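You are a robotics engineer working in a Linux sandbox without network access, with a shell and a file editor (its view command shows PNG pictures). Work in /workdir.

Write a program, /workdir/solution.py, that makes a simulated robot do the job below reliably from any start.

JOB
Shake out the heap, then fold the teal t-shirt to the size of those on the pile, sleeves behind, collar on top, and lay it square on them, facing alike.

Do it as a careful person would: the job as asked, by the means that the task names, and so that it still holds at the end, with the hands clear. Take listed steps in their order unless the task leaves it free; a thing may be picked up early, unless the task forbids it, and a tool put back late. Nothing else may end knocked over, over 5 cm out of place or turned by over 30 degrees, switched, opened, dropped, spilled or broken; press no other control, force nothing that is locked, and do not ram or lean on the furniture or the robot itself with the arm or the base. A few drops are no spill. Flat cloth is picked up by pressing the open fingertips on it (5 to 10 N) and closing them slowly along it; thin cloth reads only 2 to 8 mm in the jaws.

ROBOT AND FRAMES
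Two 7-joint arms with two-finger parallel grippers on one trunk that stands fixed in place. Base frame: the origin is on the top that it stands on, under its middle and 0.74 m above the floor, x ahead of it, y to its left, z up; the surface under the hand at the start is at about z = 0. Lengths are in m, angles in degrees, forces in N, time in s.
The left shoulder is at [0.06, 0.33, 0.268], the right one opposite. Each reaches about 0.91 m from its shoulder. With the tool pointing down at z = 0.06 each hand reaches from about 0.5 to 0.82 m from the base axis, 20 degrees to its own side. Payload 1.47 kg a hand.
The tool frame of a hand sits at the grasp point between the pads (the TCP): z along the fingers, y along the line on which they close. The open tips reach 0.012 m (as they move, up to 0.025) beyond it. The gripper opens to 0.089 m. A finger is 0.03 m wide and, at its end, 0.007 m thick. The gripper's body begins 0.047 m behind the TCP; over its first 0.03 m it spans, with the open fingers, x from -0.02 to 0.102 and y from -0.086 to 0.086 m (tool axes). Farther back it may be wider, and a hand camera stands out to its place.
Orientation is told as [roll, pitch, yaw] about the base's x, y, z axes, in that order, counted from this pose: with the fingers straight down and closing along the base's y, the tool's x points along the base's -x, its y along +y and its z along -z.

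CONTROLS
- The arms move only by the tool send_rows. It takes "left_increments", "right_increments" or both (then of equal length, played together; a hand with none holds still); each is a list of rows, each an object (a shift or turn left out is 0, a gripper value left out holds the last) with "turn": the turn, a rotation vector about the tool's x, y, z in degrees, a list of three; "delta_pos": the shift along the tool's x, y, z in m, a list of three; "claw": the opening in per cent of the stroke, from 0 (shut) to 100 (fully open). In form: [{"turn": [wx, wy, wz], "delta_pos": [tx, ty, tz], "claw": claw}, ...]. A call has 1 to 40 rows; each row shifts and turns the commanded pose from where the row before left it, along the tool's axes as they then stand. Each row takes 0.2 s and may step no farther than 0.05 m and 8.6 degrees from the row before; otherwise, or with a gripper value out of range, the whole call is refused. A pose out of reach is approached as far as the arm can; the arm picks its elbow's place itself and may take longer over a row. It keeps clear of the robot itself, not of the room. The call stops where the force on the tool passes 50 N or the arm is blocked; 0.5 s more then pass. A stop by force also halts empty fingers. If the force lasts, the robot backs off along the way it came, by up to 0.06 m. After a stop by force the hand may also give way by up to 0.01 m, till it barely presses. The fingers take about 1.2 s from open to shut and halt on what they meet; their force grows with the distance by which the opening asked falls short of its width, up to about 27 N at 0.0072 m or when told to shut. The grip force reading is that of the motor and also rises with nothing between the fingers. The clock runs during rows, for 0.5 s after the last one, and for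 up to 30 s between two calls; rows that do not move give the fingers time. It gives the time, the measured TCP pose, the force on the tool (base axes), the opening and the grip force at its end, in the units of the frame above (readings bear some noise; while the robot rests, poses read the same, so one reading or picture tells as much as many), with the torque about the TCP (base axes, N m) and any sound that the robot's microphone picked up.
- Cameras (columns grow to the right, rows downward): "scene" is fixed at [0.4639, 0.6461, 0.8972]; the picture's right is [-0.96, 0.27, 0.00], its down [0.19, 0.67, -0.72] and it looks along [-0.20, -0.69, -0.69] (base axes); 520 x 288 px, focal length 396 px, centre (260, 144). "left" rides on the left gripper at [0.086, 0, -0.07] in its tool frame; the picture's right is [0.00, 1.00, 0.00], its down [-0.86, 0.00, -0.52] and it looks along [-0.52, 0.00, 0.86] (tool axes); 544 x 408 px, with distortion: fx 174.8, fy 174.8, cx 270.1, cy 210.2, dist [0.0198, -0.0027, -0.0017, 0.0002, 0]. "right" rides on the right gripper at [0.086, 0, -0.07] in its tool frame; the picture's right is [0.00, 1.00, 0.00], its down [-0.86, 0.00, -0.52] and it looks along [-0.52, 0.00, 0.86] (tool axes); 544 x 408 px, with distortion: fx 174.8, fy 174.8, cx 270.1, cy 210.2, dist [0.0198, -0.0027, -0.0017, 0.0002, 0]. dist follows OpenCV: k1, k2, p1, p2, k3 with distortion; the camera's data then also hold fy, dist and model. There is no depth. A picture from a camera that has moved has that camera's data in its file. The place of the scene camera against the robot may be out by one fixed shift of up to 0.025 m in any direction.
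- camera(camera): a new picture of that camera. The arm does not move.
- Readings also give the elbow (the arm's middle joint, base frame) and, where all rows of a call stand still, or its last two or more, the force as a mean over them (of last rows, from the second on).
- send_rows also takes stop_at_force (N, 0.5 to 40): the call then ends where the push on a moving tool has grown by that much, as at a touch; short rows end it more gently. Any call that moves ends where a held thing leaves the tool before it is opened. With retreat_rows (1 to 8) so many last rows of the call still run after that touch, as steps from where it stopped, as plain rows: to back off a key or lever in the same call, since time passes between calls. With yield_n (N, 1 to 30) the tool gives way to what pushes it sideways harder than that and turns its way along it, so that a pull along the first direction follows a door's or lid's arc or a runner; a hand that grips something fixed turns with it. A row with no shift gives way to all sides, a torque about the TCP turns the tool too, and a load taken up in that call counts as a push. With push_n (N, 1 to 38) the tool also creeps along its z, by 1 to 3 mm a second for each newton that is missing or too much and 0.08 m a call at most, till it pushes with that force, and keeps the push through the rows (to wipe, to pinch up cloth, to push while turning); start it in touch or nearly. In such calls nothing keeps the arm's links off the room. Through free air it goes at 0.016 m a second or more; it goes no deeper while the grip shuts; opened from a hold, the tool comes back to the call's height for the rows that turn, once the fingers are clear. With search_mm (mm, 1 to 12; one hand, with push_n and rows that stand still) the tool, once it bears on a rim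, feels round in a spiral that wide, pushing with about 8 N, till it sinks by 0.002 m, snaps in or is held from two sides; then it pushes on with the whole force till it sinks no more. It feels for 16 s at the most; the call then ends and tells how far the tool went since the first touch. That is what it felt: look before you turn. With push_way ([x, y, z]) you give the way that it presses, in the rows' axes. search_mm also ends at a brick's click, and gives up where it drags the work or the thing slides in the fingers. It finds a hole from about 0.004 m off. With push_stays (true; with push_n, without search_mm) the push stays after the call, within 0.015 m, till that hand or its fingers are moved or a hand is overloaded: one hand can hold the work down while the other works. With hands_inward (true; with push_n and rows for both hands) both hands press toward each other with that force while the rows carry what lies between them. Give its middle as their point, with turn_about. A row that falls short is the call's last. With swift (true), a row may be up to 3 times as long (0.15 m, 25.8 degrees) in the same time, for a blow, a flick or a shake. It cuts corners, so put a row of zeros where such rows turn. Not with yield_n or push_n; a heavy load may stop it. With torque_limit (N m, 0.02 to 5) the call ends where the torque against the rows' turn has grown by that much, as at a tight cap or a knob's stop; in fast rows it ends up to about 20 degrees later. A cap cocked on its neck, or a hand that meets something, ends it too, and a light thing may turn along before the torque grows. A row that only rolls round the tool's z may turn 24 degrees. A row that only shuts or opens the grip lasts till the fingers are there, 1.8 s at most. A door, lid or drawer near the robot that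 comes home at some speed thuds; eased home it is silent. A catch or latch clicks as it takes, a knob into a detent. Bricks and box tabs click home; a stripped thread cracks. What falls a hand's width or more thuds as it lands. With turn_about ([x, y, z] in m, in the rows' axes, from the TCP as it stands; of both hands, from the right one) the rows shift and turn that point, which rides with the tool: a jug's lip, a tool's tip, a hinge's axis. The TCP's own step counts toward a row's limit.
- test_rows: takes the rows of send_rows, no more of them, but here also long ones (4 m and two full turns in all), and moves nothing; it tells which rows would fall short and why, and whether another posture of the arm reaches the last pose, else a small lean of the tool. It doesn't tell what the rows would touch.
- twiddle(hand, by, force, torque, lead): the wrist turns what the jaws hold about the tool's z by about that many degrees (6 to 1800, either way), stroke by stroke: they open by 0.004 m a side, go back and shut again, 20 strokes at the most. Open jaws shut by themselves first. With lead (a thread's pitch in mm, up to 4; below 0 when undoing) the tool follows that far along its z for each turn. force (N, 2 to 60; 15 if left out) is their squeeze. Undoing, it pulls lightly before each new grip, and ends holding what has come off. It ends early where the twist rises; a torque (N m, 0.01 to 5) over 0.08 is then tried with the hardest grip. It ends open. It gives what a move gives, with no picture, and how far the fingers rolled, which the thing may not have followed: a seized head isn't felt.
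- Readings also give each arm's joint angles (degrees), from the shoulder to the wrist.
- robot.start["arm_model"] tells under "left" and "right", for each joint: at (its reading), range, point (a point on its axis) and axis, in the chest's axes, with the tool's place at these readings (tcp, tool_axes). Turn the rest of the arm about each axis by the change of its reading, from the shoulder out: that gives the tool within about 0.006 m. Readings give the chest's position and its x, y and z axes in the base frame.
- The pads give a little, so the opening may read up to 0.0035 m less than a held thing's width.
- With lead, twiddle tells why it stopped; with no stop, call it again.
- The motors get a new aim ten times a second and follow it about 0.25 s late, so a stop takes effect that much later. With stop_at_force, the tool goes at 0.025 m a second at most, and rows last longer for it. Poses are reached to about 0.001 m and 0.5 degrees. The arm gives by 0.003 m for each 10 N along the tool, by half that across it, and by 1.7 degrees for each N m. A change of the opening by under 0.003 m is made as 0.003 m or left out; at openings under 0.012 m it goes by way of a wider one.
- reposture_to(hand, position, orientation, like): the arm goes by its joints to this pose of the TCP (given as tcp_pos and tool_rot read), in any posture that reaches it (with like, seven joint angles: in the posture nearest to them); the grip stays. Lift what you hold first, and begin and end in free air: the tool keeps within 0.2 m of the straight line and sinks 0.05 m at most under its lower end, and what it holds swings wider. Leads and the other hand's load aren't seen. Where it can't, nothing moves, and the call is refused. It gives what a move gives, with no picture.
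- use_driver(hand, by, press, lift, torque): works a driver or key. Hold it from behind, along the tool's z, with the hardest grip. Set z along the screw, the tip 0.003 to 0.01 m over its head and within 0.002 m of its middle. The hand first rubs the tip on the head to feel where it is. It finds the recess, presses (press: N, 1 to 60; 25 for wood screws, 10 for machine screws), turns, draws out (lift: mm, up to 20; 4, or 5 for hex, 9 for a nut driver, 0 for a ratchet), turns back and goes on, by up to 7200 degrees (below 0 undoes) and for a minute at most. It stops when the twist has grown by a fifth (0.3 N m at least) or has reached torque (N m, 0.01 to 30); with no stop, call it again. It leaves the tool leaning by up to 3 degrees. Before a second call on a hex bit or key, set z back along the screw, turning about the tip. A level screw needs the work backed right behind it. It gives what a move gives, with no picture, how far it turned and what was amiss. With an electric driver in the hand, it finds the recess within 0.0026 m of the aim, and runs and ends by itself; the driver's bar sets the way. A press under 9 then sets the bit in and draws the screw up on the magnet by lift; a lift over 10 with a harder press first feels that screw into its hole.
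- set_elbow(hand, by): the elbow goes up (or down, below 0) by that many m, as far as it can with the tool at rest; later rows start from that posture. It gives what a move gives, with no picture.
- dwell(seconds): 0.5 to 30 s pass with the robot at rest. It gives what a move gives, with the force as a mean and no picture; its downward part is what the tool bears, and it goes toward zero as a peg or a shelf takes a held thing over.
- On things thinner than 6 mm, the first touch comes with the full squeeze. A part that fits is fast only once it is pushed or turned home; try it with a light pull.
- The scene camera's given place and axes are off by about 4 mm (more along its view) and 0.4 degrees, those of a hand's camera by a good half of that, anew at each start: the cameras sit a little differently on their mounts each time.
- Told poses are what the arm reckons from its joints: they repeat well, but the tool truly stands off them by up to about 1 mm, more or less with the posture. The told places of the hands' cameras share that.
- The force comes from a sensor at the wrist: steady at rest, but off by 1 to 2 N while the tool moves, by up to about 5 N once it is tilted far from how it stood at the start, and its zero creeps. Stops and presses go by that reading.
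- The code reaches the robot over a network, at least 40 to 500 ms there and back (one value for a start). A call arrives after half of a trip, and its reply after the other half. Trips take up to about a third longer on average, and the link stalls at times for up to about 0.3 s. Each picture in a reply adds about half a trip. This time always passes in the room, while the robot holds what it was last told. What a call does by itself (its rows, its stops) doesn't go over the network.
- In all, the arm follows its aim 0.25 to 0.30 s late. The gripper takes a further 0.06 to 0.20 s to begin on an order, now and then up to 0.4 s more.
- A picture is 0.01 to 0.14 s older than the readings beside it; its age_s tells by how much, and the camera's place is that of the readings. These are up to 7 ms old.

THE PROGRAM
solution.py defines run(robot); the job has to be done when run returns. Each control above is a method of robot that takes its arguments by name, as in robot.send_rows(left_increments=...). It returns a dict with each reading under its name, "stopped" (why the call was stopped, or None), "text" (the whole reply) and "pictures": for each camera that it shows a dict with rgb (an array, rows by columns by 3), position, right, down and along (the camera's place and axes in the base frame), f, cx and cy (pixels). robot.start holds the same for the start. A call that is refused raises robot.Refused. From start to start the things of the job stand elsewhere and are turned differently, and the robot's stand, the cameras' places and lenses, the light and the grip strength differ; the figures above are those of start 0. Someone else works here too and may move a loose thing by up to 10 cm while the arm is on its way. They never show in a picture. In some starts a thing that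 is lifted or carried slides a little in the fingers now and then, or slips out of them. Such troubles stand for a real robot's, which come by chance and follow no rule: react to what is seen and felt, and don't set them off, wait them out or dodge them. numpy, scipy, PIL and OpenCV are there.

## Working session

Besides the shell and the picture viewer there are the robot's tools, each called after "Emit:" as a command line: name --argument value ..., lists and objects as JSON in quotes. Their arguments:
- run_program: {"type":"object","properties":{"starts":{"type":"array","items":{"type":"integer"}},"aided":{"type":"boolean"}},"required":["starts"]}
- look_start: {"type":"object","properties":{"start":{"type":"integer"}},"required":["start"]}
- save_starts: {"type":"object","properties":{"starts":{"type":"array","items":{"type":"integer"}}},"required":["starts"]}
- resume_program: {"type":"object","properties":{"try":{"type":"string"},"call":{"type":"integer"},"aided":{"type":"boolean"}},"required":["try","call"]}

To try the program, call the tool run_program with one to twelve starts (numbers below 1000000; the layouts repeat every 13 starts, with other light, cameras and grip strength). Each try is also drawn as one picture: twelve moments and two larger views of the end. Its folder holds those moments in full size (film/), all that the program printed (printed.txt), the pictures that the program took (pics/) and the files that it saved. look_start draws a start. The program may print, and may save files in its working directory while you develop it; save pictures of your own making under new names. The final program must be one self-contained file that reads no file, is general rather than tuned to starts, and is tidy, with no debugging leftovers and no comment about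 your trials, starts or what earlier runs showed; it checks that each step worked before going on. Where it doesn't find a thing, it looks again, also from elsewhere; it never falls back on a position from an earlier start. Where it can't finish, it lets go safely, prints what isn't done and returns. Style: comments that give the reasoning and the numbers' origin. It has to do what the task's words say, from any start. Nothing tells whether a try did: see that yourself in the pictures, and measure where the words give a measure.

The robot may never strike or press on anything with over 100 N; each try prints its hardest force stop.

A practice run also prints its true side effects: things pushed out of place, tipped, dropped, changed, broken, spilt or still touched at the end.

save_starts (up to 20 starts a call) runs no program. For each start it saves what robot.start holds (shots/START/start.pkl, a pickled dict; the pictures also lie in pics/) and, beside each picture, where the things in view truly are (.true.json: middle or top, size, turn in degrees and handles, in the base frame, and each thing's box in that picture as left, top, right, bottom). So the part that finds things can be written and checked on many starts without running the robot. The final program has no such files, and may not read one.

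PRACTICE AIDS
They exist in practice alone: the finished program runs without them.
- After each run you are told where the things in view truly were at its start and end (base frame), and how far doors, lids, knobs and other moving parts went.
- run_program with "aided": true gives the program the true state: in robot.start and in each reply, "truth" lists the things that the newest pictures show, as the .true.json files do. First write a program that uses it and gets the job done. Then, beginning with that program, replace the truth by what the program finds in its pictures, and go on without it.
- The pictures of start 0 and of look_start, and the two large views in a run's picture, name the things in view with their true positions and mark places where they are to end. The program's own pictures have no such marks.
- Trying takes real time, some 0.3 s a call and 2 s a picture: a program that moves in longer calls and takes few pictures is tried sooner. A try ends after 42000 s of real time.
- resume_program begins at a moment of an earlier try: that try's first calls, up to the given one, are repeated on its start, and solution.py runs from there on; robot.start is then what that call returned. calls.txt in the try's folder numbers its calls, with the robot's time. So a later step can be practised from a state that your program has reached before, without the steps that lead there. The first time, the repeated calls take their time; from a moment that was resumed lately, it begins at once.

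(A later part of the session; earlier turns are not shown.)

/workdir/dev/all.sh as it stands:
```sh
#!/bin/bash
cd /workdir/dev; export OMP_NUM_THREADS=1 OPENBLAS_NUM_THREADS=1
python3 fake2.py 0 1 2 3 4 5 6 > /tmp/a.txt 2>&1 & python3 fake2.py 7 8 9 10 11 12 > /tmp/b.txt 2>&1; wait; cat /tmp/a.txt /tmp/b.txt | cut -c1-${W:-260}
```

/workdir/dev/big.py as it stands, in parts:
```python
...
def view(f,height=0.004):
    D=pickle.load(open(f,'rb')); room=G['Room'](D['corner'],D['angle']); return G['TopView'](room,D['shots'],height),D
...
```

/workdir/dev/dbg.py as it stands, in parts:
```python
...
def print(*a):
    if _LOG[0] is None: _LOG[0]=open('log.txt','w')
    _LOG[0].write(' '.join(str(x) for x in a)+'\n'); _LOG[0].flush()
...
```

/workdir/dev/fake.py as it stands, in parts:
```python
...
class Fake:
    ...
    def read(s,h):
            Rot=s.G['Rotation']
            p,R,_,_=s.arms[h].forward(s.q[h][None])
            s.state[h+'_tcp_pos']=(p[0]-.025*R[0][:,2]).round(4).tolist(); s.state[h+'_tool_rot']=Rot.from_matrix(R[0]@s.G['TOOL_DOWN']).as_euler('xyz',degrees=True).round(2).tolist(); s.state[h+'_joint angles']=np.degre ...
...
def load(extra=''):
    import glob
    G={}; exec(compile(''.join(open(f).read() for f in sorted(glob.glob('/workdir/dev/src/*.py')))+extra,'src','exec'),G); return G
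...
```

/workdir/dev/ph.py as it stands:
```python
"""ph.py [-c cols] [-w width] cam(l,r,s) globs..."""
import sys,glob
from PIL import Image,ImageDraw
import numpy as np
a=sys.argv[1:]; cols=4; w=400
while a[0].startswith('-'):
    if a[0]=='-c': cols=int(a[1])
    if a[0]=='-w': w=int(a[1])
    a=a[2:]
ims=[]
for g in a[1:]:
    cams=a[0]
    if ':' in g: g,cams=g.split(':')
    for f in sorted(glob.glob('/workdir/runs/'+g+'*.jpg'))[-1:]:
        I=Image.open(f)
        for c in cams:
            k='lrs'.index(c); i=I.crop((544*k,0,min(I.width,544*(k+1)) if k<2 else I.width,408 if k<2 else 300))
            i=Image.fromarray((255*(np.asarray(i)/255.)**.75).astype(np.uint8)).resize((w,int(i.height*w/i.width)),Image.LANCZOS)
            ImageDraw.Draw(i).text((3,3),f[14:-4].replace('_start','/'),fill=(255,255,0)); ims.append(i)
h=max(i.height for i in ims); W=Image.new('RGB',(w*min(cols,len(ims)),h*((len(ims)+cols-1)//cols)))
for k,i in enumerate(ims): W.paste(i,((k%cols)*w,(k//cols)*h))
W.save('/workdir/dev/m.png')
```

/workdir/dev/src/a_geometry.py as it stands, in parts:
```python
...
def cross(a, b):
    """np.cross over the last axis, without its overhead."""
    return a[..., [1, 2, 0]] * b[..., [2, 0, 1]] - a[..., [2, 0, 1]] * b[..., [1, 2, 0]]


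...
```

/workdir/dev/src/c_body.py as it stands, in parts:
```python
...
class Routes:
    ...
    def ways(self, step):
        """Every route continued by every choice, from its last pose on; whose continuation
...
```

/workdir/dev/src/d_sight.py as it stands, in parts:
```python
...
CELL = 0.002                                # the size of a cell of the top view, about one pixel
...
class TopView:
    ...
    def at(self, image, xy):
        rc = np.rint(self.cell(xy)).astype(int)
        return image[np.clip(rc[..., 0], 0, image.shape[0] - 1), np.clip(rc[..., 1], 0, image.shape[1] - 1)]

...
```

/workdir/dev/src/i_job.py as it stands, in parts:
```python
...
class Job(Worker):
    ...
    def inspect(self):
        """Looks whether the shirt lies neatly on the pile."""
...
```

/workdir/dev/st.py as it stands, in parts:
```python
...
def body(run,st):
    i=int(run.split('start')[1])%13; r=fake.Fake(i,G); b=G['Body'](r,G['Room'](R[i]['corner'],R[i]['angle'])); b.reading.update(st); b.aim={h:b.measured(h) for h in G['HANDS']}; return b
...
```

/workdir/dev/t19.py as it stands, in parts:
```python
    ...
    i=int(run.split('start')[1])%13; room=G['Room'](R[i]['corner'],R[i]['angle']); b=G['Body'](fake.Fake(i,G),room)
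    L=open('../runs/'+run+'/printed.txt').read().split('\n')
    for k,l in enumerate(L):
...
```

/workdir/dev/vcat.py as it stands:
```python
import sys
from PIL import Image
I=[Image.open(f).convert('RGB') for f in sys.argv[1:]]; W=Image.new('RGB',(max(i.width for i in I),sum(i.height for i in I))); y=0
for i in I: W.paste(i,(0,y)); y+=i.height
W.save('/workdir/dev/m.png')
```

View /workdir/dev/m.png

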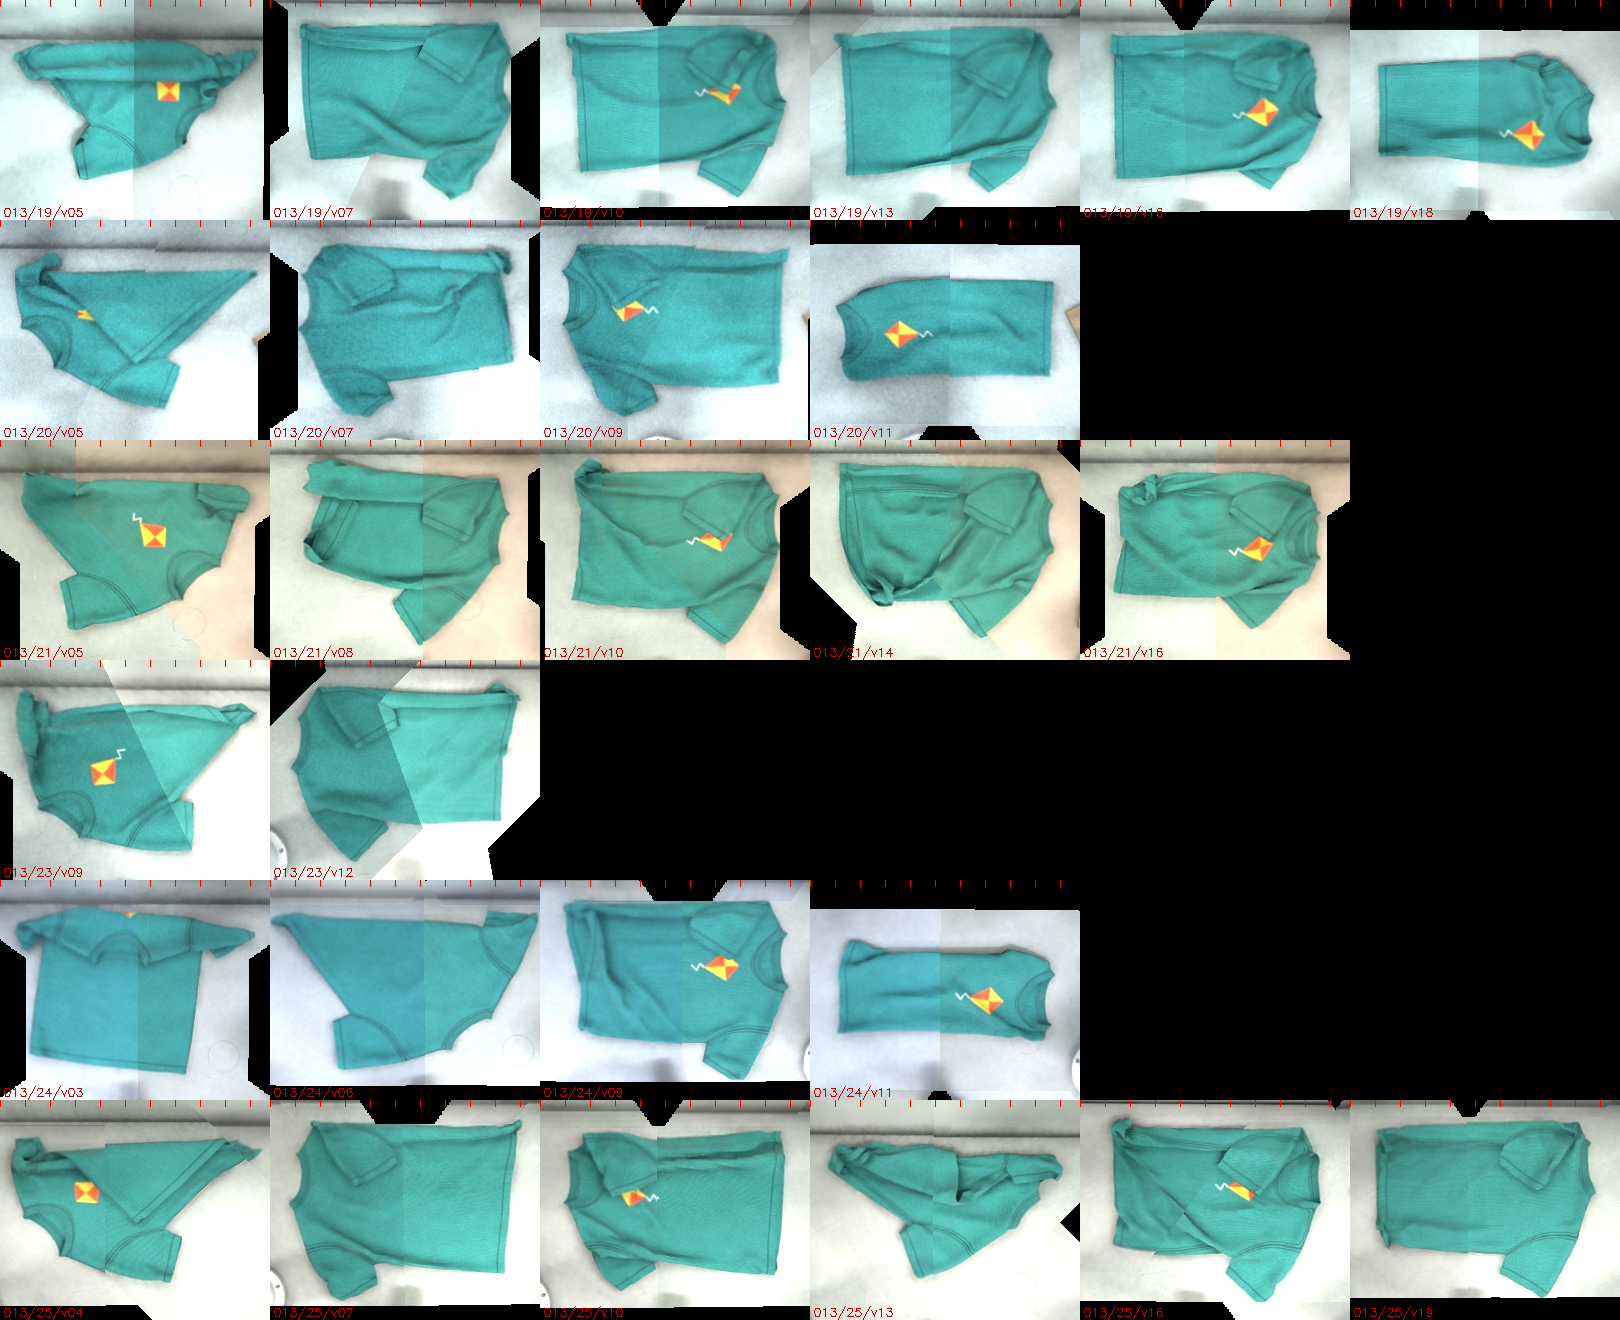

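```bash
mkdir -p /workdir/sim && cd /workdir/sim && cat > jit.py <<'E'
"""tiny compiler: python subset -> x86-64 (EVEX 128-bit). types: int, vec (floats are broadcast)."""
import ast,inspect,textwrap,mmap,ctypes,struct,collections,numpy as np
ARENA=np.frombuffer(mmap.mmap(-1,400<<20,flags=mmap.MAP_PRIVATE|mmap.MAP_ANONYMOUS),np.uint8); BASE=ARENA.ctypes.data; _top=[0]; _keep=[]
def arr(shape,dt=np.float32):
    n=int(np.prod(shape))*4; a=ARENA[_top[0]:_top[0]+n].view(dt).reshape(shape); _top[0]+=(n+15)//16*16+(64*7 if n>999 else 0); return a
def off(a): return a.ctypes.data-BASE
_c={}
def const(v):
    k=repr(v)
    if k not in _c: _c[k]=arr(4); _c[k][:]=v
    return (off(_c[k]),None)
IR=[0,1,2,6,7,8,9,10,11]
class C:
    def __init__(s,f):
        s.g=f.__globals__; t=ast.parse(textwrap.dedent(inspect.getsource(f))).body[0]
        s.use=collections.Counter(); s.reg={}; s.ty={}; s.slot={}
        for _ in range(2):
            s.b=bytearray(b'\x41\x57\x49\xbf'+struct.pack('<Q',BASE)); s.lab=[]; s.fix=[]; s.loops=[]
            s.block(t.body); s.b+=b'\x41\x5f\xc3'
            s.reg={n:8+i for i,n in enumerate([n for n,_ in s.use.most_common() if s.ty[n]=='v'][:24])}
        for p,l in s.fix: s.b[p:p+4]=struct.pack('<i',s.lab[l]-p-4)
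    def modrm(s,r,m):
        if isinstance(m,int): return bytes([0xc0|(r&7)<<3|m&7]),m>>4&1,m>>3&1
        d,i=m
        if i is None: return bytes([0x87|(r&7)<<3])+struct.pack('<i',d),0,1
        return bytes([0x84|(r&7)<<3,0x80|(i&7)<<3|7])+struct.pack('<i',d),i>>3,1
    def ev(s,op,r,v,m,mp=1,pp=0,w=0,imm=None):
        t,x,b=s.modrm(r,m)
        s.b+=bytes([0x62,((r>>3&1)<<7|x<<6|b<<5|(r>>4)<<4)^0xf0|mp,w<<7|(~v&15)<<3|4|pp,0 if v>15 else 8,op])+t+(b'' if imm is None else bytes([imm]))
    def io(s,op,r,m,w=1):
        t,x,b=s.modrm(r,m); s.b+=bytes([0x40|w<<3|(r>>3)<<2|x<<1|b])+bytes(op)+t
    def label(s): s.lab.append(None); return len(s.lab)-1
    def here(s,l): s.lab[l]=len(s.b)
    def jmp(s,l,cc=None): s.b+=b'\xe9' if cc is None else bytes([15,0x80|cc]); s.fix.append((len(s.b),l)); s.b+=b'\0'*4
    def loc(s,n):
        s.use[n]+=6**len(s.loops)
        if n not in s.slot: s.slot[n]=(off(arr(4)),None)
        return s.reg.get(n,s.slot[n])
    def cv(s,e):
        if isinstance(e,ast.Constant): return e.value
        if isinstance(e,ast.Name) and e.id not in s.ty and isinstance(s.g[e.id],(int,float,tuple)): return s.g[e.id]
        if isinstance(e,ast.UnaryOp) and s.cv(e.operand) is not None: return -s.cv(e.operand)
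    def T(s,e):
        c=s.cv(e)
        if c is not None: return 'i' if isinstance(c,int) else 'v'
        if isinstance(e,ast.Name): return s.ty[e.id] if e.id in s.ty else 'iv'[int(s.g[e.id].dtype==np.float32)]
        if isinstance(e,ast.Subscript): return s.T(e.value)
        if isinstance(e,ast.BinOp): return max(s.T(e.left),s.T(e.right))
        if isinstance(e,ast.UnaryOp): return s.T(e.operand)
        return 'i' if isinstance(e,ast.Call) and e.func.id=='int' else 'v'
    def addr(s,e,d,k):
        a=s.g[e.value.id]; i=e.slice; o=0
        if isinstance(i,ast.Tuple): o=s.cv(i.elts[1])*a.strides[1]; i=i.elts[0]
        s.I(i,d,k)
        if a.strides[0]!=4: s.io([0x69],IR[k],IR[k]); s.b+=struct.pack('<i',a.strides[0]//4)
        return (off(a)+o,IR[k]),a.ndim>1 and a.shape[-1]==4
    def I(s,e,d,k):
        r=IR[k]; c=s.cv(e); assert s.T(e)=='i',ast.unparse(e)
        if c is not None: s.io([0xc7],0,r); s.b+=struct.pack('<i',c)
        elif isinstance(e,ast.Name): s.io([0x8b],r,s.loc(e.id)) if e.id in s.ty else s.io([0x63],r,(off(s.g[e.id]),None))
        elif isinstance(e,ast.Subscript): s.io([0x63],r,s.addr(e,d,k)[0])
        elif isinstance(e,ast.UnaryOp): s.I(e.operand,d,k); s.io([0xf7],3,r)
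        elif isinstance(e,ast.Call): s.ev(0x2c,r,0,s.V(e.args[0],d,k),pp=2,w=1)
        else:
            s.I(e.left,d,k); s.I(e.right,d,k+1); s.io({ast.Add:[3],ast.Sub:[0x2b],ast.Mult:[15,0xaf],ast.BitAnd:[0x23]}[type(e.op)],r,IR[k+1])
    def R(s,e,d,k):
        o=s.V(e,d,k)
        if isinstance(o,int): return o
        s.ev(0x10,d,0,o); return d
    def V(s,e,d,k):
        assert d<7; c=s.cv(e)
        if c is not None: return const(c)
        if s.T(e)=='i':
            s.I(e,d,k); s.ev(0x57,d,d,d); s.ev(0x2a,d,d,IR[k],pp=2,w=1); s.ev(4,d,0,d,3,1,imm=0); return d
        if isinstance(e,ast.Name): return s.loc(e.id) if e.id in s.ty else (off(s.g[e.id]),None)
        if isinstance(e,ast.Subscript):
            m,vec=s.addr(e,d,k)
            if vec: return m
            s.ev(0x18,d,0,m,2,1)
        elif isinstance(e,ast.Attribute): s.ev(4,d,0,s.V(e.value,d,k),3,1,imm=0x55*'xyzw'.index(e.attr))
        elif isinstance(e,ast.UnaryOp): s.ev(0x57,d,s.R(e.operand,d,k),const(-0.0))
        else:
            f,A=(type(e.op),[e.left,e.right]) if isinstance(e,ast.BinOp) else (e.func.id,e.args)
            a=s.R(A[0],d,k); n=d+(a==d)
            if f=='sqrt': s.ev(0x51,d,0,a)
            elif f=='abs': s.ev(0x57,d+1,a,const(-0.0)); s.ev(0x5f,d,a,d+1)
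            elif f=='cross':
                b=s.R(A[1],d+1,k); assert d<5
                s.ev(4,d+2,0,b,3,1,imm=0xc9); s.ev(0x59,d+2,d+2,a); s.ev(4,d+3,0,a,3,1,imm=0xc9); s.ev(0x59,d+3,d+3,b); s.ev(0x5c,d,d+2,d+3); s.ev(4,d,0,d,3,1,imm=0xc9)
            else:
                s.ev({ast.Add:0x58,ast.Sub:0x5c,ast.Mult:0x59,ast.Div:0x5e,'min':0x5d,'max':0x5f,'dot':0x59}[f],d,a,s.V(A[1],n,k))
                if f=='dot':
                    for imm in(0xb1,0x4e): s.ev(4,d+1,0,d,3,1,imm=imm); s.ev(0x58,d,d,d+1)
        return d
    def cond(s,e,l,want):
        if isinstance(e,ast.BoolOp):
            if isinstance(e.op,ast.Or)==want:
                for v in e.values: s.cond(v,l,want)
            else:
                o=s.label()
                for v in e.values[:-1]: s.cond(v,o,not want)
                s.cond(e.values[-1],l,want); s.here(o)
            return
        a,b=e.left,e.comparators[0]; k=[ast.Lt,ast.GtE,ast.LtE,ast.Gt,ast.Eq,ast.NotEq].index(type(e.ops[0]))
        if s.T(a)==s.T(b)=='i': s.I(a,0,0); s.I(b,0,1); s.io([0x3b],0,1); cc=[12,13,14,15,4,5][k]
        else: s.ev(0x2f,s.R(a,0,0),0,s.V(b,1,0)); cc=[2,3,6,7,4,5][k]
        s.jmp(l,cc^(not want))
    def assign(s,t,e):
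        glob=isinstance(t,ast.Name) and isinstance(s.g.get(t.id),np.ndarray) and t.id[0].isupper()
        if isinstance(t,ast.Name) and not glob and t.id not in s.ty: s.ty[t.id]=s.T(e)
        if s.T(t)=='i':
            s.I(e,0,0)
            if glob: s.io([0x89],0,(off(s.g[t.id]),None),0)
            elif isinstance(t,ast.Name): s.io([0x89],0,s.loc(t.id))
            else: s.io([0x89],0,s.addr(t,0,1)[0],0)
        else:
            r=s.R(e,0,0); m,vec=((off(s.g[t.id]),None),1) if glob else (s.loc(t.id),1) if isinstance(t,ast.Name) else s.addr(t,1,0)
            s.ev(0x11,r,0,m,pp=0 if vec else 2)
    def block(s,B):
        for e in B:
            if isinstance(e,ast.Assign): s.assign(e.targets[0],e.value)
            elif isinstance(e,ast.AugAssign): s.assign(e.target,ast.BinOp(e.target,e.op,e.value))
            elif isinstance(e,ast.If):
                a,b=s.label(),s.label(); s.cond(e.test,a,False); s.block(e.body)
                if e.orelse: s.jmp(b)
                s.here(a); s.block(e.orelse); s.here(b)
            elif isinstance(e,(ast.For,ast.While)):
                top,nxt,end=s.label(),s.label(),s.label(); F=isinstance(e,ast.For)
                if F:
                    A=([ast.Constant(0)]+e.iter.args)[-2:]; lim=ast.Name(e.target.id+'_end'); s.assign(e.target,A[0]); s.assign(lim,A[1])
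                s.loops.append((nxt,end)); s.here(top); s.cond(ast.Compare(e.target,[ast.Lt()],[lim]) if F else e.test,end,False); s.block(e.body); s.here(nxt)
                if F: s.io([0xff],0,s.loc(e.target.id))
                s.jmp(top); s.here(end); s.loops.pop()
            elif isinstance(e,(ast.Continue,ast.Break)): s.jmp(s.loops[-1][isinstance(e,ast.Break)])
            elif isinstance(e.value,ast.Call): s.b+=b'\x48\xb8'+struct.pack('<Q',s.g[e.value.func.id].address)+b'\xff\xd0'
def jit(f):
    b=C(f).b; m=mmap.mmap(-1,len(b)+64,prot=7,flags=mmap.MAP_PRIVATE|mmap.MAP_ANONYMOUS); m.write(b); _keep.append(m)
    a=ctypes.addressof(ctypes.c_char.from_buffer(m)); g=ctypes.CFUNCTYPE(None)(a); g.address=a; return g
E
cat > tj.py <<'E'
from jit import *
X=arr((10,4)); Y=arr((10,4)); S=arr(10); E=arr((10,2),np.int32); N=arr(1,np.int32); K=arr(4)
X[:,:3]=np.random.rand(10,3); E[:]=np.random.randint(0,10,(10,2)); K[:]=2
@jit
def f():
    for i in range(10):
        a=X[E[i,0]]; b=X[E[i,1]]
        Y[i]=cross(a,b)*K-a/sqrt(dot(b,b))
        S[i]=abs(a.y-b.z)+i+int(a.x*10.)
        if a.x>.5 and b.x>.3 or i==0: N+=1
f(); a,b=X[E[:,0],:3],X[E[:,1],:3]
print(abs(Y[:,:3]-(np.cross(a,b)*2-a/np.linalg.norm(b,axis=1)[:,None])).max(),abs(S-abs(a[:,1]-b[:,2])-np.arange(10)-(a[:,0]*10).astype(int)).max(),N,((a[:,0]>.5)&(b[:,0]>.3)|(np.arange(10)==0)).sum())
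E
python3 tj.py; python3 - <<'E'
import json,glob
f=sorted(glob.glob('/workdir/shots/2/pics/*.true.json'))
for t in json.load(open(f[1])) if isinstance(json.load(open(f[1])),list) else json.load(open(f[1])).get('things'): print(str(t)[:420])
E
```

```text
0.0 4.76837158203125e-07 [3] 3
{'name': 'teal t-shirt', 'centre': [0.144, 0.119, 0.032], 'corners': [[0.037, 0.136, 0.004], [0.148, 0.0, 0.005], [0.26, 0.09, 0.003], [0.144, 0.212, 0.006]], 'top_z': 0.11, 'own_corners': [[0.153, 0.162, 0.001], [0.173, 0.113, 0.002], [0.157, 0.006, 0.001], [0.089, 0.156, 0.001]], 'lies_open': 0.2, 'neck': [0.142, 0.084, 0.044]}
{'name': 'folded teal t-shirt', 'centre': [0.164, -0.527, 0.039], 'size': [0.189, 0.229, 0.021], 'yaw': -87.0, 'tilt': 0, 'foot_top_z': [0.029, 0.05], 'box': [208, -1, 336, 104]}
{'name': 'folded teal t-shirt', 'centre': [0.173, -0.524, 0.018], 'size': [0.189, 0.229, 0.021], 'yaw': -89.0, 'tilt': 0, 'foot_top_z': [0.006, 0.03], 'box': [225, 83, 326, 105]}
{'name': 'display board', 'centre': [0.167, -0.525, 0.004], 'size': [0.224, 0.27, 0.008], 'yaw': -88.0, 'tilt': 0, 'foot_top_z': [0.0, 0.008], 'box': [199, -1, 347, 121]}
```

```bash
cd /workdir/sim && cat > cloth.py <<'E'
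"""own two-layer t-shirt model. x = run, y = -depth (wall at y=0), z up."""
import os; os.environ['OMP_NUM_THREADS']=os.environ['OPENBLAS_NUM_THREADS']='1'
from jit import *
import cv2; cv2.setNumThreads(0)
from scipy.spatial import Delaunay
from scipy.spatial.transform import Rotation as Rot
SP=float(os.environ.get('SP',.015))
HALF=np.array([(0,.012),(.033,.009),(.052,0),(.066,.013),(.136,.042),(.247,.106),(.203,.188),(.163,.180),(.154,.26),(.150,.42),(0,.42)]); SEAM=[0,0,1,1,1,0,1,1,1,0]
def mesh():
    B=[];S=[]
    for k in range(len(SEAM)):
        n=max(1,round(np.linalg.norm(HALF[k+1]-HALF[k])/SP))
        for i in range(n): B.append(HALF[k]+(HALF[k+1]-HALF[k])*i/n); S.append(SEAM[k] or (i==0 and k>0 and SEAM[k-1]))
    B=np.array(B+[HALF[-1]]+[b*[-1,1] for b in B[:0:-1]]); S=np.array(S+[0]+S[:0:-1],bool); poly=(B*1000).astype(np.float32)
    ins=lambda P,m:np.array([cv2.pointPolygonTest(poly,(float(p[0]*1000),float(p[1]*1000)),True)>m*1000 for p in P])
    G=np.array([((i+j%2/2)*SP,j*SP*.866) for i in range(-60,60) for j in range(-60,60)]); a=np.radians(15); G=G@[[np.cos(a),np.sin(a)],[-np.sin(a),np.cos(a)]]
    U=np.vstack([B,G[ins(G,.5*SP)]])
    for it in range(6):
        T=Delaunay(U).simplices; T=T[ins(U[T].mean(1),.001)]
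        if it==5: break
        s=np.zeros_like(U); c=np.zeros(len(U)); np.add.at(s,T,U[T].mean(1)[:,None]); np.add.at(c,T,1); U[len(B):]=(s/c[:,None])[len(B):]
    seam=np.zeros(len(U),bool); seam[:len(B)]=S; m=np.where(seam,np.arange(len(U)),len(U)+np.cumsum(~seam)-1)
    return np.vstack([U,U[~seam]]),np.vstack([T,m[T]]),np.r_[np.where(seam,0,1),-np.ones((~seam).sum())]
UV,TRI,PANEL=mesh(); NV=len(UV); NT=len(TRI)
def _edges():
    E={};H=[]
    for t,tr in enumerate(TRI):
        for k in range(3):
            a,b,c=tr[k],tr[(k+1)%3],tr[(k+2)%3]; key=(min(a,b),max(a,b))
            if key in E and (E[key][0]<NT//2)==(t<NT//2): H.append((c,E[key][1],a,b,t,E[key][0]))
            E[key]=(t,c)
    return np.random.RandomState(0).permutation(np.array(list(E))),np.array(H)
_E,_H=_edges(); NE=len(_E); NH=len(_H)
def put(a,dt=np.float32): a=np.asarray(a); r=arr(a.shape,dt); r[:]=a; return r
I=np.int32
T=put(TRI,I); E=put(_E,I); H=put(_H,I); L=put(np.linalg.norm(UV[_E[:,0]]-UV[_E[:,1]],axis=1))
_cr=lambda a,b:a[...,0]*b[...,1]-a[...,1]*b[...,0]
_e=UV[_H[:,3]]-UV[_H[:,2]]; _l=np.linalg.norm(_e,axis=1); _p=UV[_H[:,:2]]-UV[_H[:,2]][:,None]; _h=np.abs(_cr(_p,_e[:,None]))/_l[:,None]
HG=put(np.c_[1/np.maximum(_h,.45*SP),(_p*_e[:,None]).sum(2)/_l[:,None]**2]); HK=put(np.minimum(2*_l/_h.sum(1),2))
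AREA=np.abs(_cr(UV[TRI[:,1]]-UV[TRI[:,0]],UV[TRI[:,2]]-UV[TRI[:,0]])).sum()/2
X,D,F,X0=(arr((NV,4)) for _ in range(4)); TD=arr((NT,4,4))
DT=.0005
GRAV=(0.,0.,-9.81*DT*DT,0.); EX=(1.,0.,0.,0.); EY=(0.,1.,0.,0.); EZ=(0.,0.,1.,0.); EW=(0.,0.,0.,1.); XY=(1.,1.,0.,0.); XZ=(1.,0.,1.,0.)
KS,KC,KB,TH,MU,MUT,AIR,AIR2,DAMP,MOVED=(arr(4) for _ in range(10))
NC,NK,NA,NB,STEPS,TICK=(arr(1,I) for _ in range(6)); TICK[0]=5
MC=200000; CV=arr(MC,I); CT=arr(NT+1,I); SIDE=arr(NV*NT,I); K=arr((MC,5),I); KD=arr((MC,2,4))
HEAD=arr(32*32*32,I); NEXT=arr(NV,I); CELL=arr(NV,I); SKIN=.003; IC=1/.02
AI=arr((999,3),I); AD=arr((999,4,4)); BOX=arr((12,7,4))
@jit
def tris():
    for t in range(NT):
        a=X[T[t,0]]; u=X[T[t,1]]-a; v=X[T[t,2]]-a; n=cross(u,v); r=1./sqrt(dot(n,n)+1e-16); n=n*r
        TD[t,0]=a; TD[t,1]=n; TD[t,2]=cross(v,n)*r; TD[t,3]=cross(n,u)*r
@jit
def broad():
    for i in range(NV): HEAD[CELL[i]]=0
    for i in range(NV):
        X0[i]=X[i]; p=(X[i]+4.)*IC; h=(int(p.x)&31)*1024+(int(p.y)&31)*32+(int(p.z)&31); CELL[i]=h; NEXT[i]=HEAD[h]; HEAD[h]=i+1
    k=0; r=TH+SKIN
    for t in range(NT):
        ia=T[t,0]; ib=T[t,1]; ic=T[t,2]; a=X[ia]; n=TD[t,1]; gu=TD[t,2]; gv=TD[t,3]; gw=gu+gv
        lu=-r*sqrt(dot(gu,gu)); lv=-r*sqrt(dot(gv,gv)); lw=1.+r*sqrt(dot(gw,gw))
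        lo=(min(min(a,X[ib]),X[ic])-r+4.)*IC; hi=(max(max(a,X[ib]),X[ic])+r+4.)*IC
        for cx in range(int(lo.x),int(hi.x)+1):
            for cy in range(int(lo.y),int(hi.y)+1):
                for cz in range(int(lo.z),int(hi.z)+1):
                    j=HEAD[(cx&31)*1024+(cy&31)*32+(cz&31)]
                    while j>0:
                        i=j-1; j=NEXT[i]; p=X[i]-a; u=dot(p,gu); v=dot(p,gv)
                        if min(min(u-lu,v-lv),min(lw-u-v,r-abs(dot(p,n))))>0. and i!=ia and i!=ib and i!=ic and k<MC:
                            CV[k]=i; k+=1
        CT[t+1]=k
    NC=k
@jit
def narrow():
    k=0; TICK+=1; tick=TICK; r=TH+.0008
    for t in range(NT):
        a=TD[t,0]; n=TD[t,1]; gu=TD[t,2]; gv=TD[t,3]
        for c in range(CT[t],CT[t+1]):
            i=CV[c]; p=X[i]-a; d=dot(p,n); u=dot(p,gu); v=dot(p,gv); w=1.-u-v; m=min(min(u,v),w)
            if min(m+.12,r-abs(d))<0.: continue
            s=SIDE[t*NV+i]
            if m<-.04 or (s!=tick-1 and s!=1-tick): s=int(d*1e7)
            q=n; SIDE[t*NV+i]=tick
            if s<0:
                q=-n; SIDE[t*NV+i]=-tick
            K[k,0]=i; K[k,1]=T[t,0]; K[k,2]=T[t,1]; K[k,3]=T[t,2]
            KD[k,0]=q+EW*TH*min(1.,1.+(m+.02)*10.); KD[k,1]=EX*w+EY*u+EZ*v+EW/(1.+w*w+u*u+v*v); k+=1
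    NK=k
XYZ=(1.,1.,1.,0.)
@jit
def forces():
    far=0.; p0=X[0]-X0[0]; lo=p0; hi=p0
    for i in range(NV):
        F[i]=GRAV-D[i]*DAMP; p=X[i]-X0[i]; lo=min(lo,p); hi=max(hi,p)
    MOVED=hi-lo
    for t in range(NT):
        ia=T[t,0]; ib=T[t,1]; ic=T[t,2]; n=TD[t,1]; s=dot(D[ia]+D[ib]+D[ic],n); f=n*s*(AIR+AIR2*abs(s))
        F[ia]-=f; F[ib]-=f; F[ic]-=f
    for h in range(NH):
        a=H[h,0]; b=H[h,1]; c=H[h,2]; d=H[h,3]; n1=TD[H[h,4],1]; n2=TD[H[h,5],1]; g=HG[h]
        p=n1-n2; s=dot(p,p); th=sqrt(s)*(1.+.035*s*s); sg=dot(cross(n1,n2),X[d]-X[c]); th=max(min(sg*1e4,th),-th)
        u1=n1*g.x; u2=n2*g.y; u4=-u1*g.z-u2*g.w; dc=D[c]
        k=HK[h]*KB*(th-2.*dot(u1*(D[a]-dc)+u2*(D[b]-dc)+u4*(D[d]-dc),XYZ))
        F[a]+=u1*k; F[b]+=u2*k; F[d]+=u4*k; F[c]-=(u1+u2+u4)*k
@jit
def sub():
    for i in range(NV): D[i]+=F[i]
    ks=KS; kc=KC
    for j in range(NE):
        a=E[j,0]; b=E[j,1]; da=D[a]; db=D[b]; e=X[b]-X[a]+(db-da); s=1.-L[j]/sqrt(dot(e,e)+1e-12); e=e*max(s*ks,s*kc)
        D[a]=da+e; D[b]=db-e
    for j in range(NA):
        a=AI[j,0]; b=AI[j,1]; c=AI[j,2]; w=AD[j,0]; p=AD[j,1]+AD[j,2]; AD[j,1]=p
        e=(p-(X[a]+D[a])*w.x-(X[b]+D[b])*w.y-(X[c]+D[c])*w.z)*w.w; e=e*min(1.,.0006/sqrt(dot(e,e)+1e-20)); AD[j,3]+=e
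        D[a]+=e*w.x; D[b]+=e*w.y; D[c]+=e*w.z
    for j in range(NK):
        i=K[j,0]; a=K[j,1]; b=K[j,2]; c=K[j,3]; q=KD[j,0]; n=q*XYZ; w=KD[j,1]; wx=w.x; wy=w.y; wz=w.z; p=X[a]
        e=D[i]-D[a]*wx-D[b]*wy-D[c]*wz; vn=dot(e,n)
        s=q.w-dot(X[i]-p-(X[b]-p)*wy-(X[c]-p)*wz,n); s=min(s,s*.04)-vn
        if s>0.:
            e=e-n*vn; e=(n*s-e*min(1.,MU*s/sqrt(dot(e,e)+1e-24)))*w.w
            D[i]+=e; D[a]-=e*wx; D[b]-=e*wy; D[c]-=e*wz
    for j in range(NB):
        o=BOX[j,0]; ax=BOX[j,1]; ay=BOX[j,2]; az=BOX[j,3]; half=BOX[j,4]; w=BOX[j,6]
        for i in range(NV):
            p=X[i]-o; q=EX*dot(p,ax)+EY*dot(p,ay)+EZ*dot(p,az); q=q-max(min(q,half),-half); s=dot(q,q)
            if s<w.y:
                s=sqrt(s+1e-14); n=(ax*q.x+ay*q.y+az*q.z)/s; e=D[i]-BOX[j,5]; vn=dot(e,n); s=w.x-s; s=min(s,s*.2)-vn
                if s>0.:
                    e=e-n*vn; D[i]+=n*s-e*min(1.,w.z*s/sqrt(dot(e,e)+1e-24))
    for i in range(NV):
        da=D[i]; p=X[i]+da; s=.001-p.z
        if s>0.:
            e=da*XY; da=da+EZ*s-e*min(1.,MUT*s/sqrt(dot(e,e)+1e-24))
        if p.y>0.: da=da-EY*p.y
        D[i]=da; X[i]+=da
FRESH=arr(1,I)
@jit
def advance():
    for s in range(STEPS):
        tris(); forces()
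        if (s&1)==0:
            m=MOVED
            if max(max(m.x,m.y),m.z)>.004 or FRESH>0:
                broad(); FRESH=0
            narrow()
        sub(); sub()
PAR=dict(c=.016,k=60,comp=.3,th=.0016,mu=.5,mut=.5,air=.5,air2=3,damp=.3,rho=.2,mup=.7)
def params(**kw):
    PAR.update(kw); p=PAR; m=p['rho']*AREA/NV; g=lambda k:(lambda a:a/(1+2*a))(k*DT*DT/m)
    KS[:]=g(p['k']); KC[:]=g(p['k']*p['comp']); KB[:]=p['rho']*9.81*p['c']**3*DT*DT/m; TH[:]=p['th']; MU[:]=p['mu']; MUT[:]=p['mut']
    AIR[:]=p['air']*DT/18; AIR2[:]=p['air2']/54; DAMP[:]=p['damp']*DT
params()
# ---- z-buffer
PX=arr((NV,4)); CO=arr((NT*3,4)); ZB=arr(1000*1000); ID=arr(1000*1000,I); IM=arr((1000*1000,4)); WW=arr(1,I); LIM=arr(4)
@jit
def raster():
    for t in range(NT):
        a=PX[T[t,0]]; b=PX[T[t,1]]; c=PX[T[t,2]]; lo=max(min(min(a,b),c),0.); hi=min(max(max(a,b),c)+1.,LIM); b=b-a; c=c-a; r=1./(b.x*c.y-b.y*c.x+1e-9)
        for y in range(int(lo.y),int(hi.y)):
            for x in range(int(lo.x),int(hi.x)):
                px=x-a.x; py=y-a.y; u=(px*c.y-py*c.x)*r; v=(py*b.x-px*b.y)*r; z=a.z+u*b.z+v*c.z; k=y*WW+x
                if min(min(u,v),1.-u-v)>=-1e-4 and z>ZB[k]:
                    ZB[k]=z; ID[k]=t; IM[k]=CO[t*3]*(1.-u-v)+CO[t*3+1]*u+CO[t*3+2]*v
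def zbuf(centre,size,px=.002,az=0,el=90):
    """-> height, triangle, (u,v,light)"""
    R=(Rot.from_euler('x',el-90,degrees=True)*Rot.from_euler('z',-az,degrees=True)).as_matrix(); w,h=int(size[0]/px),int(size[1]/px)
    P=(X[:,:3]-np.r_[centre,0][:3])@R.T; PX[:,:3]=P*[1/px,-1/px,1]+[w/2,h/2,0]; WW[0]=w; LIM[:2]=w,h; ZB[:w*h]=-9; ID[:w*h]=-1
    fn=np.cross(P[TRI[:,1]]-P[TRI[:,0]],P[TRI[:,2]]-P[TRI[:,0]]); k=TRI+NV*(np.arange(NT)>=NT//2)[:,None]; vn=np.zeros((2*NV,3)); np.add.at(vn,k,fn[:,None]); vn=vn[k].reshape(-1,3)
    CO[:,:2]=UV[TRI].reshape(-1,2); CO[:,2]=np.abs(vn@[.4,.4,.82])/(np.linalg.norm(vn,axis=1)+1e-12); raster()
    return ZB[:w*h].reshape(h,w).copy(),ID[:w*h].reshape(h,w).copy(),IM[:w*h].reshape(h,w,4).copy(),R
def picture(centre=None,size=(.54,.44),px=.002,az=0,el=90,text='',rect=None):
    if centre is None: centre=(X[:,:3].min(0)+X[:,:3].max(0))/2
    z,t,m,R=zbuf(centre,size,px,az,el); u,v=np.abs(m[...,0]),m[...,1]; fr=t<NT//2
    col=np.where(fr[...,None],[60.,200,185],[70,165,215]); col[u>.145+.1*v]=[120,200,110]; r=np.hypot(u,v); col[(r>.048)&(r<.06)|(v>.408)]*=.7
    col[fr&(u/.027+np.abs(v-.13)/.033<1)]=[255,170,40]
    zz=np.where(t<0,z[t>=0].min() if (t>=0).any() else 0,z); ao=np.clip(1-45*(cv2.GaussianBlur(zz,(0,0),.005/px)-zz),.55,1.1)
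    im=np.where((t<0)[...,None],225,col*(.25+.85*m[...,2:3]))*ao[...,None]; im=np.clip(im,0,255).astype(np.uint8)
    if rect is not None: cv2.polylines(im,[np.int32((((rect-np.r_[centre,0][:3])@R.T)[:,:2]*[1/px,-1/px]+np.array(z.shape[::-1])/2))],True,(255,0,0))
    for k,s in enumerate(str(text).split('\n')): cv2.putText(im,s,(2,10+11*k),0,.35,(160,0,0),1)
    im[-1]=im[:,-1]=0; return im
def sheet(ims,cols=6,name='/workdir/dev/m.png'):
    h=max(i.shape[0] for i in ims); w=max(i.shape[1] for i in ims); W=np.zeros((h*-(-len(ims)//cols),w*min(cols,len(ims)),3),np.uint8)
    for k,i in enumerate(ims): W[k//cols*h:,k%cols*w:][:i.shape[0],:i.shape[1]]=i
    cv2.imwrite(name,W[...,::-1])
E
cat > hands.py <<'E'
from cloth import *
import time,multiprocessing as mp
def dirv(a): return np.array([np.cos(np.radians(a)),np.sin(np.radians(a))])
def axes(p):
    """pose = x,y,z of the tips, heading of the closing line, lean vector (where the fingers point)"""
    return (Rot.from_rotvec([p[5],-p[4],0],degrees=True)*Rot.from_euler('z',p[3],degrees=True)).as_matrix()
def layers(xy):
    """cloth under a point, top first: (z, triangle, weights)"""
    P=X[:,:3][TRI]; b,c,p=P[:,1,:2]-P[:,0,:2],P[:,2,:2]-P[:,0,:2],np.asarray(xy)[:2]-P[:,0,:2]; cr=lambda a,b:a[:,0]*b[:,1]-a[:,1]*b[:,0]
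    d=cr(b,c)+1e-14; u,v=cr(p,c)/d,cr(b,p)/d; W=np.c_[1-u-v,u,v]
    return sorted([(P[t,:,2]@W[t],t,W[t]) for t in np.flatnonzero(W.min(1)>0)],key=lambda h:-h[0])
class S: hands={}; fixed=[]; clock=0; force={}
def reset(x=None,face=1,at=(.4,-.25),turn=0):
    """turn: heading of collar->hem"""
    if x is None:
        d=dirv(turn); x=np.c_[np.add(at,np.outer(UV[:,1]-.21,d)+np.outer(UV[:,0]*face,[-d[1],d[0]])),.001+(1+face*PANEL)*PAR['th']/2]
    X[:,:3]=x[:,:3]; D[:]=0; S.hands={}; S.fixed=[]; FRESH[0]=1; TICK[0]+=3
def state(): return X[:,:3].copy()
def where(u,v,panel=1):
    k=np.argsort(np.linalg.norm(UV-[u,v],axis=1)+(PANEL==-panel))[:5]; A=np.c_[UV[k]-[u,v],np.ones(5)]
    return np.linalg.lstsq(A,X[k,:3],rcond=None)[0][2]
def box(c,R,half,r,mu,vel=(0,0,0)): return np.array([[*c,0],[*R[:,0],0],[*R[:,1],0],[*R[:,2],0],[*np.maximum(np.subtract(half,r),0),0],[*vel,0],[r,(r+.002)**2,mu,0]])
def pile(at,turn,top=.05):
    R=axes([0,0,0,turn,0,0]); S.fixed=[box([*at,0],R,[.1145,.0945,top+.001],.014,PAR['mup'])]
    return np.array([np.r_[at,top]+R@[a*.1145,b*.0945,0] for a,b in((-1,-1),(-1,1),(1,1),(1,-1))])
def tick(dt=.02):
    n=0; steps=round(dt/.001); B=list(S.fixed)
    for h in S.hands.values():
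        h['mid']=h['mid']+(h['aim']-h['mid'])*min(1,dt/.07); h['pose']=h['pose']+(h['mid']-h['pose'])*min(1,dt/.07)
        R=axes(h['pose']); P=h['pose'][:3]+h['loc']@R.T; k=slice(n,n+len(P)); n+=len(P); h['k']=k
        AI[k]=TRI[h['tri']]; AD[k,0,:3]=h['w']; AD[k,0,3]=.5; AD[k,1,:3]=h['at']; AD[k,2,:3]=(P-h['at'])/(2*steps); AD[k,3]=0; h['at']=P
        if h.get('solid'):
            C=[h['pose'][:3]+R@[s*(h['gap']/2+.0055),0,.035] for s in(-1,1)]; C0=h.get('C',C); h['C']=C
            B+=[box(c0,R,[.006,.015,.036],.006,h['solid'],(c-c0)/(2*steps)) for c,c0 in zip(C,C0)]
    NA[0]=n; NB[0]=len(B); STEPS[0]=steps
    if B: BOX[:len(B)]=B
    advance(); S.clock+=dt
    for h in S.hands.values(): h['F']=-AD[h['k'],3,:3].sum(0)/(2*steps)*PAR['rho']*AREA/NV/DT**2
def wait(t):
    for _ in range(round(t/.02)): tick()
def pinch(**hs):
    """name=(xy, heading of closing line, opening=.034, most layers=9, floor=0, slide=0)"""
    th=PAR['th']; new=[]
    for name,a in hs.items():
        xy,yaw,op,most,floor,slide=(*a,*(0,0,.034,9,0,0)[len(a):]); p=np.r_[xy[:2],floor+.001,yaw,0,0]; R=axes(p); rows=[]; half=op/2+.002
        for s in np.r_[np.arange(half,.007,-.011),-np.arange(half,.007,-.011)]:
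            for y in(-.012,0,.012):
                Ls=layers(p[:3]+R@[s,y,0]); n=min(most,len(Ls))
                rows+=[(s,y,z-p[2],n-1-k,len(Ls)-n,t,*w) for k,(z,t,w) in enumerate(Ls[:n])]
        r=np.array(rows).reshape(-1,9); base=(r[:,4].max() if len(r) else 0)*th
        h=S.hands[name]=dict(pose=p,mid=p,aim=p,loc=r[:,:3].copy(),tri=r[:,5].astype(int),w=r[:,6:],at=p[:3]+r[:,:3]@R.T,r=r,half=half,base=base,gap=(r[:,3].max()+1)*2*th if len(r) else 0); new.append((h,p,slide*half*np.r_[R[:,0],0,0,0]))
    for f in np.linspace(0,1,7)[1:]:
        for h,_,_ in new: h['loc']=h['r'][:,:3]*(1-f)+tent(h,0)*f
        tick()
    for f in np.linspace(0,1,21)[1:]:
        for h,p,sl in new: h['loc']=tent(h,f); h['pose']=h['mid']=h['aim']=p+sl*(1-np.cos(f*np.pi/2))
        tick()
    wait(.06)
def tent(h,f):
    s,y,_,k=h['r'].T[:4]; c,n=np.cos(f*np.pi/2),np.sin(f*np.pi/2); th=PAR['th']
    return np.c_[s*c+np.sign(s)*(k+.6)*th*n,y,(h['half']-abs(s))*n+k*th*c+h['base']]
def move(speed=.2,stop=None,**ways):
    """name=[poses]; short poses keep the rest; headings are given as turns since the pinch"""
    for k in range(len(next(iter(ways.values())))):
        A={n:S.hands[n]['aim'] for n in ways}; B={}
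        for n,w in ways.items():
            h=S.hands[n]; h.setdefault('yaw0',h['aim'][3]); B[n]=np.r_[w[k],A[n][len(w[k]):]]
            if len(w[k])>3: B[n][3]+=h['yaw0']
        t=max(max(np.linalg.norm((B[n]-A[n])[:3])/speed,np.linalg.norm((B[n]-A[n])[3:])/60) for n in ways)
        for f in np.linspace(0,1,max(1,round(t/.02))+1)[1:]:
            for n in ways: S.hands[n]['aim']=A[n]+f*(B[n]-A[n])
            tick()
            if stop and max(np.linalg.norm(S.hands[n]['F'][:2]) for n in ways)>stop:
                for n in ways: S.hands[n]['aim']=S.hands[n]['mid']
                return
def release(*names,rest=.5):
    wait(.24)
    for n in names or list(S.hands): del S.hands[n]
    wait(rest)
def pos(n): return S.hands[n]['aim'][:3].copy()
def _call(a): return _f(*a) if isinstance(a,tuple) else _f(a)
def pmap(f,args):
    global _f; _f=f; t=time.time()
    with mp.get_context('fork').Pool(2) as p: r=p.map(_call,list(args),1)
    print('took %.0f s'%(time.time()-t)); return r
E
cat > c1.py <<'E'
from hands import *
def run(c,comp):
    params(c=c,comp=comp); t=time.time(); S.clock=0; o=[]
    reset(turn=0,at=(.42,-.26)); wait(.1)
    pinch(L=(where(-.125,.06),90),R=(where(-.132,.40),90)); o.append(picture(text=(c,comp)))
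    move(.3,L=[(.25,-.42,.395)],R=[(.59,-.42,.395)]); move(.03,2.5,L=[(.2,-.42,.395)],R=[(.64,-.42,.395)]); w=pos('R')[0]-pos('L')[0]; print(w); w-=.015
    def both(sp,*P): move(sp,L=[(.42-w/2,-d,z) for d,z in P],R=[(.42+w/2,-d,z) for d,z in P])
    both(.3,(.36,.385),(.42,.395),(.36,.385),(.42,.395)); both(.03,(.42,.372)); wait(.4)
    o+=[picture(el=0),picture(el=0,az=90)]
    both(.18,(.35,.31),(.16,.11),(.06,.012)); release(); o.append(picture(text='%.3f'%X[:,2].max())); print(NV,NC,NK,S.clock,time.time()-t,np.abs(D).max()/DT)
    return o
sheet(sum(pmap(run,[(.012,.3),(.016,.3),(.02,.3),(.016,1)]),[]),4)
E
timeout 300 python3 c1.py
```

```text
0.44
1446 [8009] [4720] 9.199999999999893 2.551267147064209 0.15684426
0.44
1446 [7432] [4619] 9.199999999999893 2.4032211303710938 0.051259305
0.44
1446 [8378] [6076] 9.199999999999893 2.536564826965332 0.19049738
0.44
1446 [8272] [5743] 9.199999999999893 2.4982171058654785 0.8831571
took 5 s
```

View /workdir/dev/m.png

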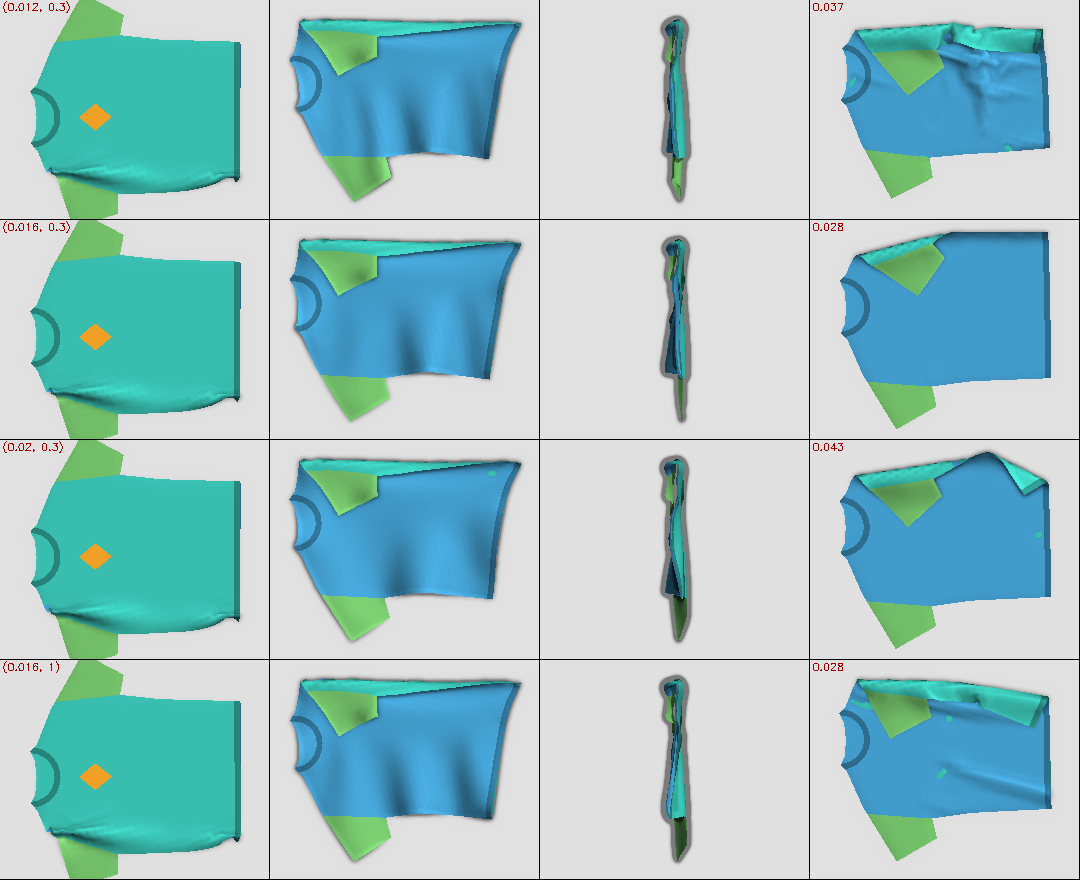

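```bash
cd /workdir/sim && python3 - <<'E'
s=open('cloth.py').read()
s=s.replace("DT=.0005","NS=3; DT=.001/NS").replace("        sub(); sub()\n","        for j in range(NS): sub()\n").replace("th-2.*dot","th-3.*dot").replace(".0006/sqrt",".0003/sqrt").replace("k=60,comp=.3","k=400,comp=.05")
s=s.replace("            q=n; SIDE","            q=UVV[i]-UVT[t]\n            if dot(q,q)<NEAR: s=PAN[i]\n            q=n; SIDE")
s=s.replace("@jit\ndef tris","UVV=put(np.c_[UV,PANEL,0*PANEL]); UVT=put(np.c_[UV[TRI].mean(1),np.where(np.arange(NT)<NT//2,-1,1),np.zeros(NT)]); PAN=put(-PANEL,I); NEAR=(1.1*SP)**2\n@jit\ndef tris")
open('cloth.py','w').write(s)
s=open('hands.py').read().replace("2*steps","NS*steps"); open('hands.py','w').write(s)
E
sed -i 's/np.abs(D).max()\/DT/np.percentile(np.linalg.norm(D,axis=1)\/DT,(50,90,100))/; s/\[(.012,.3),(.016,.3),(.02,.3),(.016,1)\]/[(.012,.05),(.016,.05),(.016,.01),(.012,1)]/' c1.py; timeout 300 python3 c1.py; cp ../dev/m.png ../dev/m0.png; cd ../dev; ls ../runs/013_start{15,16,25}/*still* | xargs -n1 | sed 's/..\/runs\///' | tr '\n' ' '; python3 ph.py -c 3 -w 400 s 013_start15/v07 013_start25/v08 013_start23/v10 013_start16/v08 013_start19/v08 013_start21/v06; cp m.png m1.png; python3 vcat.py m0.png m1.png
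```

```text
0.44
1446 [8111] [6491] 9.199999999999893 2.6653573513031006 [0.0005921  0.08556528 0.31118542]
0.44
1446 [5414] [1570] 9.199999999999893 2.308908700942993 [0.00133942 0.00930648 0.1114343 ]
0.44
1446 [6055] [2593] 9.199999999999893 2.5340895652770996 [0.000629   0.0090483  0.12812115]
0.44
1446 [8680] [5326] 9.199999999999893 2.8085100650787354 [0.00038397 0.04749876 0.3131597 ]
took 5 s
013_start15/v04_still.jpg 013_start15/v07_still.jpg 013_start15/v10_still.jpg 013_start15/v12_still.jpg 013_start15/v14_still.jpg 013_start15/v17_still.jpg 013_start15/v19_still.jpg 013_start16/v05_still.jpg 013_start16/v08_still.jpg 013_start16/v10_still.jpg 013_start16/v13_still.jpg 013_start25/v05_still.jpg 013_start25/v08_still.jpg 013_start25/v14_still.jpg 013_start25/v17_still.jpg 013_start25/v20_still.jpg 
```

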